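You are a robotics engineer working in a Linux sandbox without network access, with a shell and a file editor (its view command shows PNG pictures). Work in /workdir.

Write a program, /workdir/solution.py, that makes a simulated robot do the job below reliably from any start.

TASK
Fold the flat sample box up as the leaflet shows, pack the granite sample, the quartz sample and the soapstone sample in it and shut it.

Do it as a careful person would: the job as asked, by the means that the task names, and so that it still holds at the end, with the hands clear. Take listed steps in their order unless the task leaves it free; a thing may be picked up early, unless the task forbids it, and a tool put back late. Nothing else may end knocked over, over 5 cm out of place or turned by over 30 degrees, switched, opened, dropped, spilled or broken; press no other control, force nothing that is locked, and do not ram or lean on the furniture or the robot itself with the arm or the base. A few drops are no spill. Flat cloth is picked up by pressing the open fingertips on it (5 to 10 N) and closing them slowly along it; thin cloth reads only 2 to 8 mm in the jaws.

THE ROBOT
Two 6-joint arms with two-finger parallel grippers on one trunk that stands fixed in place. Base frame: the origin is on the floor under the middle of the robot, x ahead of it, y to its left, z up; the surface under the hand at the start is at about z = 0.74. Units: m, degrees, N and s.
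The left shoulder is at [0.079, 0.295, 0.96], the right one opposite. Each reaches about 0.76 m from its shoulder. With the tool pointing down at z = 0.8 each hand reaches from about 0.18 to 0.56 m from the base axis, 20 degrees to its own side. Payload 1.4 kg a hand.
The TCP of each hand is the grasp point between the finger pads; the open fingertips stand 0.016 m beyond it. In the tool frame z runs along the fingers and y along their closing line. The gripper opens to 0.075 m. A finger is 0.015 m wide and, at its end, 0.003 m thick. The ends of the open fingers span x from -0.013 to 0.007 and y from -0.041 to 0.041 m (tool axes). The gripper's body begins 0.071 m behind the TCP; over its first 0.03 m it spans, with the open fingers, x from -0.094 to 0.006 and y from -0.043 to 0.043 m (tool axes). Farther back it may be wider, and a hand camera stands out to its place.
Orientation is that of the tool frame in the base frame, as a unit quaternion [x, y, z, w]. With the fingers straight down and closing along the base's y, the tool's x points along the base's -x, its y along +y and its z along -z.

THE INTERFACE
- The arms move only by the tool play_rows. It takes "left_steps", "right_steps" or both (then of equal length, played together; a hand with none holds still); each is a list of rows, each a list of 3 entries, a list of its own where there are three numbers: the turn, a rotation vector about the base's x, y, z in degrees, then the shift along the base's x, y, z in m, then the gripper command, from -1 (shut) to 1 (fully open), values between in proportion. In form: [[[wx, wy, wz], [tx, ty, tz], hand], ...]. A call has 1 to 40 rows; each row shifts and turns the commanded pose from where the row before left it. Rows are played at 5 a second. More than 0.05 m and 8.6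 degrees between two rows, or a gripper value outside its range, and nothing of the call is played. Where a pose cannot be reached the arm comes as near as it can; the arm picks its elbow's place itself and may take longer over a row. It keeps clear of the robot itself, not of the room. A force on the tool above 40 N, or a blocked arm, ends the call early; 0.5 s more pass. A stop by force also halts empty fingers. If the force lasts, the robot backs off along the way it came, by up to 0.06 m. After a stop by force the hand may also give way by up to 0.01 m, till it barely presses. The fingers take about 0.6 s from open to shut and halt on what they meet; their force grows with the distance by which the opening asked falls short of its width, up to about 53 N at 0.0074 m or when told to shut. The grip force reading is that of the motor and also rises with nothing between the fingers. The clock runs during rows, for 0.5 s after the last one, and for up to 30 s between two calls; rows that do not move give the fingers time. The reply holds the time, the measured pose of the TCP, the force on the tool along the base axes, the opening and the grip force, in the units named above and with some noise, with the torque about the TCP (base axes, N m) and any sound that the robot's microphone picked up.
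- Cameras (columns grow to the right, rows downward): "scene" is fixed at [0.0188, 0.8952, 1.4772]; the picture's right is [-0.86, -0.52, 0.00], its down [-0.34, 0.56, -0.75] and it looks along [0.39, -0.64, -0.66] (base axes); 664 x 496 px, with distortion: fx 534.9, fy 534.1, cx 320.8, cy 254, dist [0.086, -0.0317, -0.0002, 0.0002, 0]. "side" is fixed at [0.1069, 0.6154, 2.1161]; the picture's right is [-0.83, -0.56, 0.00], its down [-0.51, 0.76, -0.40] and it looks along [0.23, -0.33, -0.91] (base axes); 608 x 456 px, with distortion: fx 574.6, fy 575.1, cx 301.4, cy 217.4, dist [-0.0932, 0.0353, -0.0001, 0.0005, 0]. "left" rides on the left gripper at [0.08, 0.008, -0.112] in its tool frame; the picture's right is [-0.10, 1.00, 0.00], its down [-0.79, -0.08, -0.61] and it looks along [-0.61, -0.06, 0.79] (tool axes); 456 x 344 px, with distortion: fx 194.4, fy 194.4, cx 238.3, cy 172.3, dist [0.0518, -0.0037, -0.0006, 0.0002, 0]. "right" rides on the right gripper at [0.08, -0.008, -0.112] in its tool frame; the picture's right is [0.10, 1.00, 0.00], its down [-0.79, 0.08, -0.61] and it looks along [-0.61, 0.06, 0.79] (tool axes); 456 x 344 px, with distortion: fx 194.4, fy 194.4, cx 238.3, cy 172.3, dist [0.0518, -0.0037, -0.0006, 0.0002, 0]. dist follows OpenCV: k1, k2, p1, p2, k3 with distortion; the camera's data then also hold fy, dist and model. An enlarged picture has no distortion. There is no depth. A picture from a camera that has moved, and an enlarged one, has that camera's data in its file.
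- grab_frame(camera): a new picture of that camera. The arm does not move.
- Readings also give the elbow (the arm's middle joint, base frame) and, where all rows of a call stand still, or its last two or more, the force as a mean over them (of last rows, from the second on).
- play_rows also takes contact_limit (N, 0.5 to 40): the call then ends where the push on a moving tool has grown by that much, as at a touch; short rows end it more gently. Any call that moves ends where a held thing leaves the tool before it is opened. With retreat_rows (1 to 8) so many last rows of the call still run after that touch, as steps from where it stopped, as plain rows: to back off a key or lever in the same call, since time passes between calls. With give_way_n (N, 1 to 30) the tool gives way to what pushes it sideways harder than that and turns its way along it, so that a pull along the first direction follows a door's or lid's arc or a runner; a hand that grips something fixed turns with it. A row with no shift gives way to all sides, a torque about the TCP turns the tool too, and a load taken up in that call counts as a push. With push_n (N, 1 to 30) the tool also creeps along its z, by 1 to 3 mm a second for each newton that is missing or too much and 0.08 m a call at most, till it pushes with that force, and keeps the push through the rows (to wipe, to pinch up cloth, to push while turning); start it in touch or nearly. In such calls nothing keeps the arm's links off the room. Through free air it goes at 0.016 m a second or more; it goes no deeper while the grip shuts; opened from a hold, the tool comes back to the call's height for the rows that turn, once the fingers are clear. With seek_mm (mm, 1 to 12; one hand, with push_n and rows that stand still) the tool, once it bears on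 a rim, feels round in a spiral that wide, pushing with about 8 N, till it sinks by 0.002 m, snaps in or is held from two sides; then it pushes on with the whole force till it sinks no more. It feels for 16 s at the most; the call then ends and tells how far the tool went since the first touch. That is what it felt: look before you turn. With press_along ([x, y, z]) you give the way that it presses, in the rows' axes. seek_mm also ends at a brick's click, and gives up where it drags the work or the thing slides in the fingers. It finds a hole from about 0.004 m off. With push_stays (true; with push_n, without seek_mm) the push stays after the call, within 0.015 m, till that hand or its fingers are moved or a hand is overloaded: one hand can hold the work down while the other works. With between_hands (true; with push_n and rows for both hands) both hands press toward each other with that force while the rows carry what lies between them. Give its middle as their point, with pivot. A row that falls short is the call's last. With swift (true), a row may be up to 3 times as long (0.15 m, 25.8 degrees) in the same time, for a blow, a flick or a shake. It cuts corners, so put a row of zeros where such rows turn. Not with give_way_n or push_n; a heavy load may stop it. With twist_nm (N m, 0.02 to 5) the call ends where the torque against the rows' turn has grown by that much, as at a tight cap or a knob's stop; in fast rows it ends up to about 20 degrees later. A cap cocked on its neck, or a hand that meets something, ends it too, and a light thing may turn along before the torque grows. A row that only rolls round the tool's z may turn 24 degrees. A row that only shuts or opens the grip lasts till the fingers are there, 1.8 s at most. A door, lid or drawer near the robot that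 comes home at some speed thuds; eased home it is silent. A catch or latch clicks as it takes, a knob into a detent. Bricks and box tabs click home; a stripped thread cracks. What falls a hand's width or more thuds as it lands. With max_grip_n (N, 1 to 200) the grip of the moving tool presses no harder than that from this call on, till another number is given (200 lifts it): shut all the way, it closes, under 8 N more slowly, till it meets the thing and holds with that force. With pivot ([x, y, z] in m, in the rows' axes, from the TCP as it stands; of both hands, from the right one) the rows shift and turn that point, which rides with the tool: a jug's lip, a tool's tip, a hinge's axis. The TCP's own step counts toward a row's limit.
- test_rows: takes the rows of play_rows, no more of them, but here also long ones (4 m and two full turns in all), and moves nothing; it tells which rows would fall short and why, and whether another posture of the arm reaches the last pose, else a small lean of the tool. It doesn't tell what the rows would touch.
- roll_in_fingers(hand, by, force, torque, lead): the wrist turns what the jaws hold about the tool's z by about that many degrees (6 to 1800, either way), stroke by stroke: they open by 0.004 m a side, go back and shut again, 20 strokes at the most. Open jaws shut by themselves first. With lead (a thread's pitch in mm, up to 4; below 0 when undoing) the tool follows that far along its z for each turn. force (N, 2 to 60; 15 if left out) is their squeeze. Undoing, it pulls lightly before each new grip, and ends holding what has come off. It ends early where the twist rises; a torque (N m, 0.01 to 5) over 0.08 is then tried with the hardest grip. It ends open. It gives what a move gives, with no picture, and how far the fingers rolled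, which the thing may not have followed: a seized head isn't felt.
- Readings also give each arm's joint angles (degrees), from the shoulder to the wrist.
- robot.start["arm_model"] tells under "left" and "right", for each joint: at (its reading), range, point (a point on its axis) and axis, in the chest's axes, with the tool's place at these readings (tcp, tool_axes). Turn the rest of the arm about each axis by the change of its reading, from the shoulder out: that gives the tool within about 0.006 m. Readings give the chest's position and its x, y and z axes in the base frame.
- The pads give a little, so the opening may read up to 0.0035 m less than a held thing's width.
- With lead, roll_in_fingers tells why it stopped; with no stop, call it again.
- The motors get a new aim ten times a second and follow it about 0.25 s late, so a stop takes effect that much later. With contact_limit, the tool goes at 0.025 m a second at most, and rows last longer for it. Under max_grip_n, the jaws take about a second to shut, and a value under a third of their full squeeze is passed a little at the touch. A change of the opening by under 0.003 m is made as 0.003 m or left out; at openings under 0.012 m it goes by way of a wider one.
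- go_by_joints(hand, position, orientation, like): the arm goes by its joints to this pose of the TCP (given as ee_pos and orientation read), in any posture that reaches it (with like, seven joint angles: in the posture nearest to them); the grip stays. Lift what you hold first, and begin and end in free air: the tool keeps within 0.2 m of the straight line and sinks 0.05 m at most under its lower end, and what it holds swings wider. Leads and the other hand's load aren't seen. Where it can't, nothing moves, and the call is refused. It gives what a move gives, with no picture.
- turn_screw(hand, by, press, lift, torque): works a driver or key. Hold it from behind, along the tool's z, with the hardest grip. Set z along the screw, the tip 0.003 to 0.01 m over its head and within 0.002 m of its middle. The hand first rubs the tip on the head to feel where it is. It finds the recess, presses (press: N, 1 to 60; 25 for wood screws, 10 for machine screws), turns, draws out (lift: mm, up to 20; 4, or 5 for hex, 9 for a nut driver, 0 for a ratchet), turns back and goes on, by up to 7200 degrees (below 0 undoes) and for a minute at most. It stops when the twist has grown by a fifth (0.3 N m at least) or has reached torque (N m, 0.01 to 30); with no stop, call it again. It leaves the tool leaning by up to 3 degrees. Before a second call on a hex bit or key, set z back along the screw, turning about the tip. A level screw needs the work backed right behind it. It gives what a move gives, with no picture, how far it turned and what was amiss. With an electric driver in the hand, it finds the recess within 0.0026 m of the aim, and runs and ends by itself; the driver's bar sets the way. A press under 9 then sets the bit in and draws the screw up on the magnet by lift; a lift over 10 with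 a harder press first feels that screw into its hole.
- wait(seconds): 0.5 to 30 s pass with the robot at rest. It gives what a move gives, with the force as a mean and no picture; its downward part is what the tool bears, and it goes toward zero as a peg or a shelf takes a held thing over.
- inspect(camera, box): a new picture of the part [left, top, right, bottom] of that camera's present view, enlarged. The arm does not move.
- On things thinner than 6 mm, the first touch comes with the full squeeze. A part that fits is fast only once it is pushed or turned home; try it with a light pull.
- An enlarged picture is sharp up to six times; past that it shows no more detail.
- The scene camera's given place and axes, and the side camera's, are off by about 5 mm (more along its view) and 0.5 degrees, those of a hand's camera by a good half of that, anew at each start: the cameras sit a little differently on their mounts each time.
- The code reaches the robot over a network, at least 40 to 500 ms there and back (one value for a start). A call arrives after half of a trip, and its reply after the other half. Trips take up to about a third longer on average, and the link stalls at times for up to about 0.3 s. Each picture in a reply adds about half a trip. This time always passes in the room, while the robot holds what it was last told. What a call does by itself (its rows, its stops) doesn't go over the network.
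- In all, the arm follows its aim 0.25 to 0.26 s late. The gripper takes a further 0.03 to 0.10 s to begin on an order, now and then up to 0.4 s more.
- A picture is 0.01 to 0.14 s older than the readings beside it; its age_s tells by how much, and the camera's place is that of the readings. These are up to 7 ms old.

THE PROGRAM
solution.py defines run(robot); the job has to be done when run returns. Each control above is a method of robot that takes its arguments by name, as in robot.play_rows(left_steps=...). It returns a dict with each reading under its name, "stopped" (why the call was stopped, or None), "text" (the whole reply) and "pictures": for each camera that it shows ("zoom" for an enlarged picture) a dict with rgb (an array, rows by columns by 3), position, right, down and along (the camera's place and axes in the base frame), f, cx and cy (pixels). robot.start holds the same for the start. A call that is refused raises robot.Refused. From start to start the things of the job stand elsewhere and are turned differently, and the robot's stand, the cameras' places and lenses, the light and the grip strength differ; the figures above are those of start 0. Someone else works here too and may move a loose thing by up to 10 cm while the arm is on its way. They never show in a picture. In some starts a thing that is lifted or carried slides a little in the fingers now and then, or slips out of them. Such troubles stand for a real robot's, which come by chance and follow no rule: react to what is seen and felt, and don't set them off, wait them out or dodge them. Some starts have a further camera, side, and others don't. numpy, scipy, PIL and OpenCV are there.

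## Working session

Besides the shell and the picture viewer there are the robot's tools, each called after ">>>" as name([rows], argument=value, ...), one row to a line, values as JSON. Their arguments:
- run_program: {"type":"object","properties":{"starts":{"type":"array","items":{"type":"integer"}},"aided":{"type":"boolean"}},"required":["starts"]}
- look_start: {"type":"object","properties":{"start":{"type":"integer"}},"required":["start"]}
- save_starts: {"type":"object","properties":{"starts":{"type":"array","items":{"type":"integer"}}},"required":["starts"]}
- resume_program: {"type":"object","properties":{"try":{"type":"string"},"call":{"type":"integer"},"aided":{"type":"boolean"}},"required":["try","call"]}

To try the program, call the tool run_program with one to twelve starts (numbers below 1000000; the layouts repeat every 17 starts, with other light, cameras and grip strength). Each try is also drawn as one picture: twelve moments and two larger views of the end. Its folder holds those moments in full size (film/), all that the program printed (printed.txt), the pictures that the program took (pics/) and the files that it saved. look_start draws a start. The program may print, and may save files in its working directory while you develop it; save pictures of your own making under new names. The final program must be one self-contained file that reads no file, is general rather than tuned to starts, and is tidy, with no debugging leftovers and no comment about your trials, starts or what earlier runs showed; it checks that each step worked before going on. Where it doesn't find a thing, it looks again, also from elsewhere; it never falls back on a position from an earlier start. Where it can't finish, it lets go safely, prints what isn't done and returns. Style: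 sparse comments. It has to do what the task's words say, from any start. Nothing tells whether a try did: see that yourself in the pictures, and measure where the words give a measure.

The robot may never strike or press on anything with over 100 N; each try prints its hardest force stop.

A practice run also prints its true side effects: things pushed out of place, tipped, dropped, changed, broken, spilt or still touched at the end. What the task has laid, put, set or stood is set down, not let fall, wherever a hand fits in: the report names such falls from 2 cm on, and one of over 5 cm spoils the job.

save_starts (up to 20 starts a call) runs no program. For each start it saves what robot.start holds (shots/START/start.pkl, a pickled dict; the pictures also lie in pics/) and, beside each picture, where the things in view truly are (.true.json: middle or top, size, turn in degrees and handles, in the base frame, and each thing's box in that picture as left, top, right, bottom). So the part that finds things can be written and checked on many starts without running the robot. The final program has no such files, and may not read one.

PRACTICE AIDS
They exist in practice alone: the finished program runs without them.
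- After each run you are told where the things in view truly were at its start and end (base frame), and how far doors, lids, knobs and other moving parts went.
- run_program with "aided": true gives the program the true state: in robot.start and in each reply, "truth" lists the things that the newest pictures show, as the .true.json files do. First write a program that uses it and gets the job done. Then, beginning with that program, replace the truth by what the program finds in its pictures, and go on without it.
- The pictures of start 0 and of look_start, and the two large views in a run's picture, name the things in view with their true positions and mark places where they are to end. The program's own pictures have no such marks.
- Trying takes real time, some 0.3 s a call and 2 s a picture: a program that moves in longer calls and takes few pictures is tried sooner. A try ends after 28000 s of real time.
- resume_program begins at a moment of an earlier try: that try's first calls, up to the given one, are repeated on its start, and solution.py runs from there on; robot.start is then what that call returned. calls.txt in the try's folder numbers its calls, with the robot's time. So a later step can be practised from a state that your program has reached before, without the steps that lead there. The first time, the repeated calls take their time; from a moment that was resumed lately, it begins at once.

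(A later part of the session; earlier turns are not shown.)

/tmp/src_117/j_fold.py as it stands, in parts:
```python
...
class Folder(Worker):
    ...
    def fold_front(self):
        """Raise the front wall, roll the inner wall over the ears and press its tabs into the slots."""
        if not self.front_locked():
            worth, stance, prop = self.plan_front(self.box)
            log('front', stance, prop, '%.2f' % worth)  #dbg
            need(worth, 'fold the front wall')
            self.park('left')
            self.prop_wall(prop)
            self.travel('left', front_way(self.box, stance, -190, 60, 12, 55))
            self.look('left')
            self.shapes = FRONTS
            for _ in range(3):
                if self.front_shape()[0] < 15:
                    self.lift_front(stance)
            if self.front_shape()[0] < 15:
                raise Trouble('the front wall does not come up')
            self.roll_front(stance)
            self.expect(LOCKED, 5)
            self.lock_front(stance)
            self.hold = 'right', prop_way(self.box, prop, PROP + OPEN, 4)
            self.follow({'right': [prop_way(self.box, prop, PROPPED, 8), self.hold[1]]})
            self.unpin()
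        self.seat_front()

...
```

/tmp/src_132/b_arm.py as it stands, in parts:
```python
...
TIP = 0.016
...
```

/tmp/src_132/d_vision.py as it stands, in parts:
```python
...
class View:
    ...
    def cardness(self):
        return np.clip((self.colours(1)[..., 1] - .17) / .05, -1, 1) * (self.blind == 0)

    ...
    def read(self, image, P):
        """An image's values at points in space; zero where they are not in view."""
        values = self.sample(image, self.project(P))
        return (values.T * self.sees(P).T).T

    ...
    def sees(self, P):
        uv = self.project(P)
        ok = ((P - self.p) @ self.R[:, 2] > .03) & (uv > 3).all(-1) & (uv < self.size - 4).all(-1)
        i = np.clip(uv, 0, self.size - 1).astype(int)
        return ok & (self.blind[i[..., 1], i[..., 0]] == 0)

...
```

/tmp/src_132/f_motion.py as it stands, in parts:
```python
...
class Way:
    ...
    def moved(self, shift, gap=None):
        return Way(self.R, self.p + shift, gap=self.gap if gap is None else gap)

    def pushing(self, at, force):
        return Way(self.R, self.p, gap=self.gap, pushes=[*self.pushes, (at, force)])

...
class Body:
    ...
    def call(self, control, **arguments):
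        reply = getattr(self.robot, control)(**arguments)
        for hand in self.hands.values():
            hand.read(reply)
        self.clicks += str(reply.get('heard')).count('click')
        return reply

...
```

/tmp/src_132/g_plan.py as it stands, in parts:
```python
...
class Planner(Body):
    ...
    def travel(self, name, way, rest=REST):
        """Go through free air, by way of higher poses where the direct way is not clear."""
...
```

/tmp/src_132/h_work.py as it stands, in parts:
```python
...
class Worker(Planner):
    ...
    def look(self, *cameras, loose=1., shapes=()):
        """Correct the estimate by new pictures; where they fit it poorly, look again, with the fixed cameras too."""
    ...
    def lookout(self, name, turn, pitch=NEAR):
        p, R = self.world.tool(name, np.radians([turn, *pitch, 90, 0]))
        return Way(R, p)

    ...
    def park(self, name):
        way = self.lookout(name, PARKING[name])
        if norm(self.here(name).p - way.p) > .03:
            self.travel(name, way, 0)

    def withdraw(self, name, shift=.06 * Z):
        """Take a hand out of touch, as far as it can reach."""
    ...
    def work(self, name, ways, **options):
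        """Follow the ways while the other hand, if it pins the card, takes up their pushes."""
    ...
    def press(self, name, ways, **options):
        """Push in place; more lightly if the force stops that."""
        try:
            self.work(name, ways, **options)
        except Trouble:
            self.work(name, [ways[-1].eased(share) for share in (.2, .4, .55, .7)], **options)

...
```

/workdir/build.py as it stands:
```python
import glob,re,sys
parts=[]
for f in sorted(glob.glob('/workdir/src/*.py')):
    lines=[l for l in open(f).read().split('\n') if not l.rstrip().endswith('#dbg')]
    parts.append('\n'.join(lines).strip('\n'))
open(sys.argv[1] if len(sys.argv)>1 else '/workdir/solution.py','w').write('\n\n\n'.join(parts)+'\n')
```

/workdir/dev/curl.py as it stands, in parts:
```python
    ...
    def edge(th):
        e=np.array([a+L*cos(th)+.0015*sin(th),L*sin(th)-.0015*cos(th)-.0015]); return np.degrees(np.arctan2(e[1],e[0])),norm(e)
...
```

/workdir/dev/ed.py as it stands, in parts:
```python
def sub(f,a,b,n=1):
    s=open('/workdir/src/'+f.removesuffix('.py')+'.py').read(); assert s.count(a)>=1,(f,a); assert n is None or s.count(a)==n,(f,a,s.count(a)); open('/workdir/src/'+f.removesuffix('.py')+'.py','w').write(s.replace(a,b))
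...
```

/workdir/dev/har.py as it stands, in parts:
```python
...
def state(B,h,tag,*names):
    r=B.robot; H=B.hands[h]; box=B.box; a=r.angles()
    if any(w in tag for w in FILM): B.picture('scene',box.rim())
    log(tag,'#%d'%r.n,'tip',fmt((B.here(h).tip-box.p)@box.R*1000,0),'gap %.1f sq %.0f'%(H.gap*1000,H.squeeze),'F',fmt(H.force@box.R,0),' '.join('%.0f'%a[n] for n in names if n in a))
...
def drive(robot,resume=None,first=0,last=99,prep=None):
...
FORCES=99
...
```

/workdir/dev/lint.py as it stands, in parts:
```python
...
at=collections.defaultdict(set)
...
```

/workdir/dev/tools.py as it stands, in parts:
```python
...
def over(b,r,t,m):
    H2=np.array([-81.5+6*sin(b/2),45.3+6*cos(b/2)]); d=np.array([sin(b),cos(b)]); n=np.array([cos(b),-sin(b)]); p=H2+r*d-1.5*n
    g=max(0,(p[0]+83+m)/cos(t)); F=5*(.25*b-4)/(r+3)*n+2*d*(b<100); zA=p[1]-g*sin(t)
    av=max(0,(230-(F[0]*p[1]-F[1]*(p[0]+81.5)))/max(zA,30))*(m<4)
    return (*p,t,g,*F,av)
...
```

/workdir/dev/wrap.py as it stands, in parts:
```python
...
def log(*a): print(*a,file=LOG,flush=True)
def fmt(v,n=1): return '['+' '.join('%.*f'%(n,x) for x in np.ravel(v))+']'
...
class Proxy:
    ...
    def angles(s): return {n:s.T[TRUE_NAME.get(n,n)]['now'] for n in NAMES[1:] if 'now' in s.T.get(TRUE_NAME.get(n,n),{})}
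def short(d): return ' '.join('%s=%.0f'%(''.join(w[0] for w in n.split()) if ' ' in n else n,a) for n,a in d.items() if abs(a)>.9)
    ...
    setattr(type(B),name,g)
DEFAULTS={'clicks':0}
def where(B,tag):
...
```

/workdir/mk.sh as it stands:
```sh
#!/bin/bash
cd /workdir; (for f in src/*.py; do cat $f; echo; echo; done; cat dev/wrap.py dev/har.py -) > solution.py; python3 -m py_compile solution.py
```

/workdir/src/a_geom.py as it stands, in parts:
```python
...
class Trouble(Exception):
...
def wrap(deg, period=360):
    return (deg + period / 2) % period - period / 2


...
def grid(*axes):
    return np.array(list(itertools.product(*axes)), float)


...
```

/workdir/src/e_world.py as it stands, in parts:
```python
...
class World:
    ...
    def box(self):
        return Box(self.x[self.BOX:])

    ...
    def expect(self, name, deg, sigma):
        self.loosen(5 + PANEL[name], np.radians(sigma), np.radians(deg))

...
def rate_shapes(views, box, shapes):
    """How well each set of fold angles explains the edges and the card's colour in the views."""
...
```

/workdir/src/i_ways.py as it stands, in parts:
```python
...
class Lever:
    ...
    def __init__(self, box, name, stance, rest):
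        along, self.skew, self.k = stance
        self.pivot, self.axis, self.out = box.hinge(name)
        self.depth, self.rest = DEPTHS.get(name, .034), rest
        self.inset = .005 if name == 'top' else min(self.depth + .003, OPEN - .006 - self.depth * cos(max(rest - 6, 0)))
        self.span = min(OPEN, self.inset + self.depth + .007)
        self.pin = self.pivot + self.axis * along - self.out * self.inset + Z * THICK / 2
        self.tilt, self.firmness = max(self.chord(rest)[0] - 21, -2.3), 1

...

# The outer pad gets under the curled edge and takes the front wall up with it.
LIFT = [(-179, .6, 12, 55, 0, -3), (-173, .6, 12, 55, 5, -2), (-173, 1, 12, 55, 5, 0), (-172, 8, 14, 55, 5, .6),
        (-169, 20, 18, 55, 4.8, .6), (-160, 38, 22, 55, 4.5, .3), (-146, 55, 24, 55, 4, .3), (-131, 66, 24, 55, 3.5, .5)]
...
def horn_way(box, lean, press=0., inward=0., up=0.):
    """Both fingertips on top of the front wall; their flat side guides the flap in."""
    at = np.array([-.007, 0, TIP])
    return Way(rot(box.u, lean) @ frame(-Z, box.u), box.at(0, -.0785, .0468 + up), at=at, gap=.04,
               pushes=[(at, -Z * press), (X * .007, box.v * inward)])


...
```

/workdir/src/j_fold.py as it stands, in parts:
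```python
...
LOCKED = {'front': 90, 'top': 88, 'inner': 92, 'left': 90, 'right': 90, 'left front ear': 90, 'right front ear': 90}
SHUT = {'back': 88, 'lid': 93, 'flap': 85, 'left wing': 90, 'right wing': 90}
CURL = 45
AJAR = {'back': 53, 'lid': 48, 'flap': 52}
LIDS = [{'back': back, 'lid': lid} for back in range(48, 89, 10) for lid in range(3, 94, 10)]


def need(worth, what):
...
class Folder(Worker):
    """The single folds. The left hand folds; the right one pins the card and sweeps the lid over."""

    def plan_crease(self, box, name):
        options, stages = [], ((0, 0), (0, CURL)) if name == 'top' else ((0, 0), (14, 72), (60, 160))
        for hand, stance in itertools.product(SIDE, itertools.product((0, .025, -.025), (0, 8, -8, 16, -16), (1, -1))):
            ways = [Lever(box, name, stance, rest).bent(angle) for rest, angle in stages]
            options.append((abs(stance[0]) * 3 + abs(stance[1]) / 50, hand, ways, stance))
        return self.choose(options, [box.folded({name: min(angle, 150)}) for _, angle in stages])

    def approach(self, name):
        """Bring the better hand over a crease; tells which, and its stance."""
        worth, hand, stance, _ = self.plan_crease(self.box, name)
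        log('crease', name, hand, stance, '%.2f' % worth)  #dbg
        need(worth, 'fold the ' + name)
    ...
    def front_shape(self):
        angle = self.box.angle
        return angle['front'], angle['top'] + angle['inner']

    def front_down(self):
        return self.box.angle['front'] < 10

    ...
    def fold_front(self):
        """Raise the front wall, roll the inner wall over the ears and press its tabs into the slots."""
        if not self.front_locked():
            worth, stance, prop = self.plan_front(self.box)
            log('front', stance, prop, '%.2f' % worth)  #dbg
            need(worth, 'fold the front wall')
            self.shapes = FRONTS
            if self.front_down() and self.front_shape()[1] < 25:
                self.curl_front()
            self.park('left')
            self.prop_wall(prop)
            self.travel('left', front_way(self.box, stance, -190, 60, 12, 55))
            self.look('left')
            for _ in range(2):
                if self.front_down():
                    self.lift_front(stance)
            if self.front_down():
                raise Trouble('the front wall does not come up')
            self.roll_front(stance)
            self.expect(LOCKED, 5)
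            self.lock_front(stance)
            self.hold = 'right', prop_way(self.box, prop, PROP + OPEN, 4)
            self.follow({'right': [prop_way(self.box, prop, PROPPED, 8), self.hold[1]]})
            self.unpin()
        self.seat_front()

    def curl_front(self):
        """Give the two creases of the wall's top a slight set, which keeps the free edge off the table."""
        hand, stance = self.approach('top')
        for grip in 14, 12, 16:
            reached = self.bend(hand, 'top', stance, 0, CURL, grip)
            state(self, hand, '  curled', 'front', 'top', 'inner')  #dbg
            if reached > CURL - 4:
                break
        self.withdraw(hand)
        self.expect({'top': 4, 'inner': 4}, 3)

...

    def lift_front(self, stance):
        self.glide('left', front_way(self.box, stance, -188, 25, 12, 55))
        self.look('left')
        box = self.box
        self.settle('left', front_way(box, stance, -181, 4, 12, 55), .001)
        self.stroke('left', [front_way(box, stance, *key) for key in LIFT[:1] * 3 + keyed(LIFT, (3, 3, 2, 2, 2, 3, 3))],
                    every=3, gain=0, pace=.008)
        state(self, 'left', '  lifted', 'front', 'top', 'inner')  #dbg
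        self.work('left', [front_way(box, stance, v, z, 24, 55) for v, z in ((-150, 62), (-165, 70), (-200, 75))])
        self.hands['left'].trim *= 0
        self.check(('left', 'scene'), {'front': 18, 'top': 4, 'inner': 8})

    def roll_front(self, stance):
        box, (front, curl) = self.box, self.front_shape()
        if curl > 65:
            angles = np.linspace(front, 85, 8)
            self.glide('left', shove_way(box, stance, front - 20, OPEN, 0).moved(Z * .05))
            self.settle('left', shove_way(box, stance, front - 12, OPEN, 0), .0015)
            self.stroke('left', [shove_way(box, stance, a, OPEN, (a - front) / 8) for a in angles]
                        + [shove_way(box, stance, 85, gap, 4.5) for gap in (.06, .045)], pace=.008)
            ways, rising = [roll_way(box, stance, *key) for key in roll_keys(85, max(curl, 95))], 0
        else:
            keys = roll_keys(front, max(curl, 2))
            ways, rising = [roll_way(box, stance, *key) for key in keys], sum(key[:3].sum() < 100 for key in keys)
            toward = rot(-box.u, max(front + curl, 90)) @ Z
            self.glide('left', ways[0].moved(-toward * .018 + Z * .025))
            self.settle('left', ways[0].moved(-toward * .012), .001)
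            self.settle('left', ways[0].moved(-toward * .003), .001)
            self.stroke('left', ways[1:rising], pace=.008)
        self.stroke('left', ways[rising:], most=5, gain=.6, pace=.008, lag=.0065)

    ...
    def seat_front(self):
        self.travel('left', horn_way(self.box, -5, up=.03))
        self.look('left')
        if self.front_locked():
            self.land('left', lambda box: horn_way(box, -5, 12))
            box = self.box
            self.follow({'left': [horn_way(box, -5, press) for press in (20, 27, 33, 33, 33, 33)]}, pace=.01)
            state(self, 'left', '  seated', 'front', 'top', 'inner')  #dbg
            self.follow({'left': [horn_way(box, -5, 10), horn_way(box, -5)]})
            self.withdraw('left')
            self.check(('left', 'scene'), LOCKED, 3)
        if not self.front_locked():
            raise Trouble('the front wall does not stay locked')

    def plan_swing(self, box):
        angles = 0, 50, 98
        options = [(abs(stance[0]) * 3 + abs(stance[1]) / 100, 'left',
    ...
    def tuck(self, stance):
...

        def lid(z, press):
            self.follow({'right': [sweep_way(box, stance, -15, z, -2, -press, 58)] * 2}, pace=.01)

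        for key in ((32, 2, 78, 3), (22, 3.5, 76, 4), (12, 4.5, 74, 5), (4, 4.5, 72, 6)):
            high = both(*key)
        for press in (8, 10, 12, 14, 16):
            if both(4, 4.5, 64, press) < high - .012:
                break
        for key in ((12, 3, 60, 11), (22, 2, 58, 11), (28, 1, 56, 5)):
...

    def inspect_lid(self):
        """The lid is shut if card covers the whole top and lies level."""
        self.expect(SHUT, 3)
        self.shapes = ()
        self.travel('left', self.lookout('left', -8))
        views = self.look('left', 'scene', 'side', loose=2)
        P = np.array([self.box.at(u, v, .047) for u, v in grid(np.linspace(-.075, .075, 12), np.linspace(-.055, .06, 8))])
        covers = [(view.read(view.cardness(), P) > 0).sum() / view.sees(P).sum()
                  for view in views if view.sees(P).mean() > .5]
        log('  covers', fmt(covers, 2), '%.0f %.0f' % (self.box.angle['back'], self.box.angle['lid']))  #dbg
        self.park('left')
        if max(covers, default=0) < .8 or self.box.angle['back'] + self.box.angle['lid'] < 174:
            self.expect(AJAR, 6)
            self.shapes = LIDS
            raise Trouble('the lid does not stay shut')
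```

View /tmp/v.png

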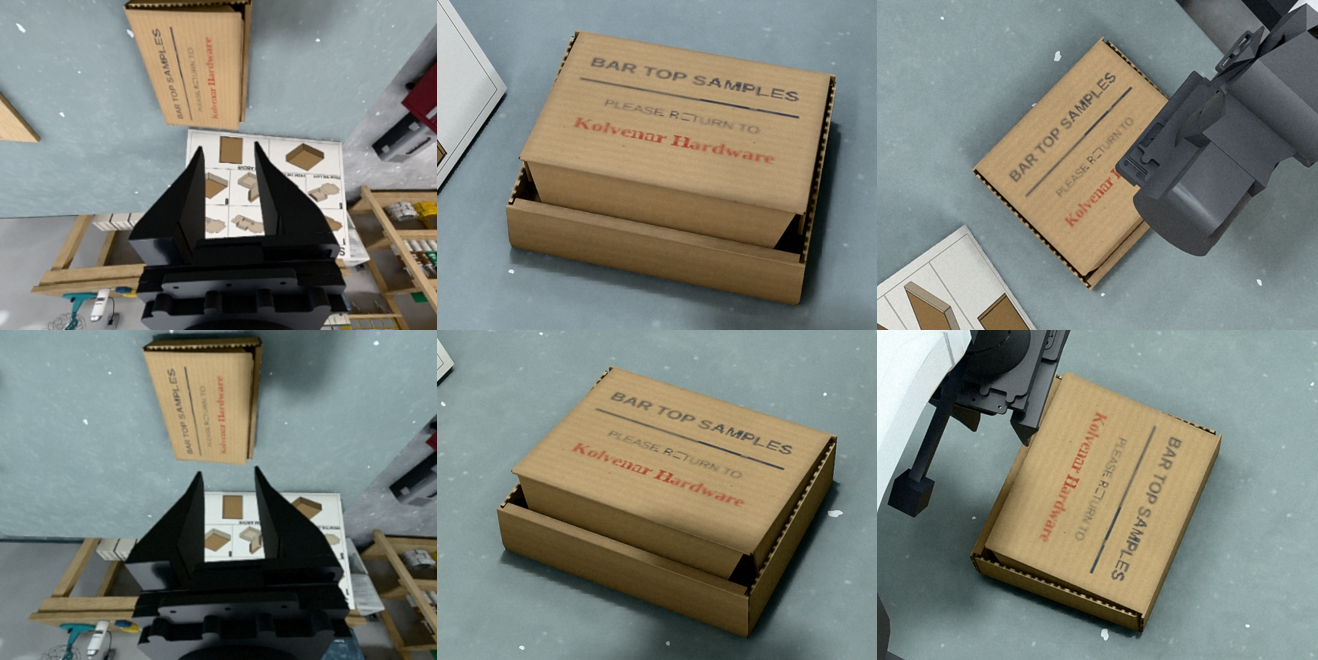

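```bash
cd /workdir; python3 - <<'E'
exec(open('/workdir/dev/ed.py').read())
sub('i_ways',"self.inset = .005 if name == 'top'","self.inset = .012 if name == 'top'")
sub('i_ways',"""# The outer pad gets under the curled edge and takes the front wall up with it.
""","""# Flat card is pried up by the friction of a firm push on its edge; once it has a set, the pad gets under it.
PRY = [(-179, .6, 8, 55, 0, -6), (-173, .6, 8, 55, 7.5, -6), (-173, 1, 8, 55, 7.5, 0), (-172, 8, 8, 55, 7.5, .6),
       (-169, 20, 8, 55, 7.5, .3), (-166, 30, 8, 55, 7.8, -.5), (-162, 40, 8, 55, 7.8, -1.8), (-157, 48, 8, 55, 7.5, -2.6),
       (-149, 56, 10, 55, 7, -3)]
""")
old=open('/tmp/src_117/j_fold.py').read()
lf=old[old.index('    def lift_front'):old.index('    def roll_front')]
s=open('src/j_fold.py').read()
s=s[:s.index('    def lift_front')]+lf+s[s.index('    def roll_front'):]
open('src/j_fold.py','w').write(s)
sub('j_fold',"if self.front_down() and self.front_shape()[1] < 25:","if self.pries and self.front_down() and self.front_shape()[1] < 25:")
sub('j_fold',"""            for _ in range(2):
                if self.front_down():
""","""            for _ in range(3):
                if self.front_down():
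                    self.pries += 1
""")
sub('j_fold',"return self.box.angle['front'] < 10","return self.box.angle['front'] < 15")
sub('j_fold',"CURL = 45","CURL = 42")
sub('j_fold',"self.expect({'top': 4, 'inner': 4}, 3)","self.expect({'top': 2, 'inner': 2}, 3)")
sub('j_fold',"""sweeps the lid over.\"\"\"
""","""sweeps the lid over.\"\"\"

    def __init__(self, robot):
        super().__init__(robot)
        self.pries = 0
""")
sub('j_fold',"""LIDS = [{'back': back, 'lid': lid} for back in range(48, 89, 10) for lid in range(3, 94, 10)]
""","""LIDS = [{'back': back, 'lid': lid} for back in range(48, 89, 10) for lid in range(3, 94, 10)]
TUCKED = [{'back': 87, 'lid': lid, 'flap': 87} for lid in range(74, 96, 3)]
""")
sub('j_fold',"SHUT = {'back': 88, 'lid': 93,","SHUT = {'back': 87, 'lid': 95,")
sub('j_fold',"""        self.withdraw('left')
        self.inspect_lid()
""","""        self.withdraw('left')
        for _ in range(3):
            if self.lid_is_down():
                return self.park('left')
            self.press_lid()
        raise Trouble('the lid does not stay shut')
""")
sub('j_fold',"""            lid(z, press)
        self.call('wait', seconds=2)
        lid(46.5, 0)
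        self.withdraw('right')
""","""            lid(z, press)
            state(self, 'right', '  pressed', 'back', 'lid', 'flap')  #dbg
        self.call('wait', seconds=2)
        lid(46.5, 0)
        state(self, 'right', '  eased', 'back', 'lid', 'flap')  #dbg
        self.withdraw('right')
        state(self, 'right', '  left', 'back', 'lid', 'flap')  #dbg
""")
s=open('src/j_fold.py').read()
s=s[:s.index('    def inspect_lid')]+'''    def press_lid(self):
        """Press a lid whose flap is in the box down at its front edge."""
        way = horn_way(self.box, 0).moved(self.box.v * .025)
        self.travel('left', way.moved(Z * .075))
        self.work('left', [way.moved(Z * z) for z in np.linspace(.06, 0, 7)], pace=.01)
        self.press('left', [way.pushing(Z * TIP, -Z * press) for press in (5, 10, 15, 20, 20)], pace=.01)
        state(self, 'left', '  pressed again', 'back', 'lid', 'flap')  #dbg
        self.call('wait', seconds=20)
        self.work('left', [way.pushing(Z * TIP, -Z * press) for press in (10, 4, 0)], pace=.01)
        self.withdraw('left')
        state(self, 'left', '  left', 'back', 'lid', 'flap')  #dbg

    def lid_is_down(self):
        """Whether the lid lies level; card has to cover the whole top in any case."""
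        self.expect(SHUT, 3)
        self.shapes = TUCKED
        self.travel('left', self.lookout('left', -8))
        views = self.look('left', 'scene', 'side', loose=2, shapes=TUCKED)
        P = np.array([self.box.at(u, v, .047) for u, v in grid(np.linspace(-.075, .075, 12), np.linspace(-.055, .06, 8))])
        covers = [(view.read(view.cardness(), P) > 0).sum() / view.sees(P).sum()
                  for view in views if view.sees(P).mean() > .5]
        log('  covers', fmt(covers, 2), '%.0f %.0f' % (self.box.angle['back'], self.box.angle['lid']), fmt(rate_shapes(views, self.box, TUCKED), 0), short(self.robot.angles()))  #dbg
        if max(covers, default=0) < .8:
            self.expect(AJAR, 6)
            self.shapes = LIDS
            raise Trouble('the lid does not stay shut')
        return self.box.angle['back'] + self.box.angle['lid'] > 178
'''
open('src/j_fold.py','w').write(s)
s=open('dev/wrap.py').read(); s=open('dev/har.py').read().replace("DEFAULTS={'clicks':0}","DEFAULTS={'clicks':0,'pries':0}"); open('dev/har.py','w').write(s)
s=open('dev/wrap.py').read().replace("DEFAULTS={'clicks':0}","DEFAULTS={'clicks':0,'pries':0}"); open('dev/wrap.py','w').write(s)
E
grep -n "DEFAULTS=" dev/*.py; python3 build.py; python3 dev/lint.py; ./mk.sh <<'E'
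SAVE=True; FORCES=38
def run(robot): drive(robot)
E
```

```text
dev/wrap.py:67:DEFAULTS={'clicks':0,'pries':0}
unused ['run']
attr never read []
2348 lines; longest [125, 125, 125, 125, 132] over120 25 over130 1
```

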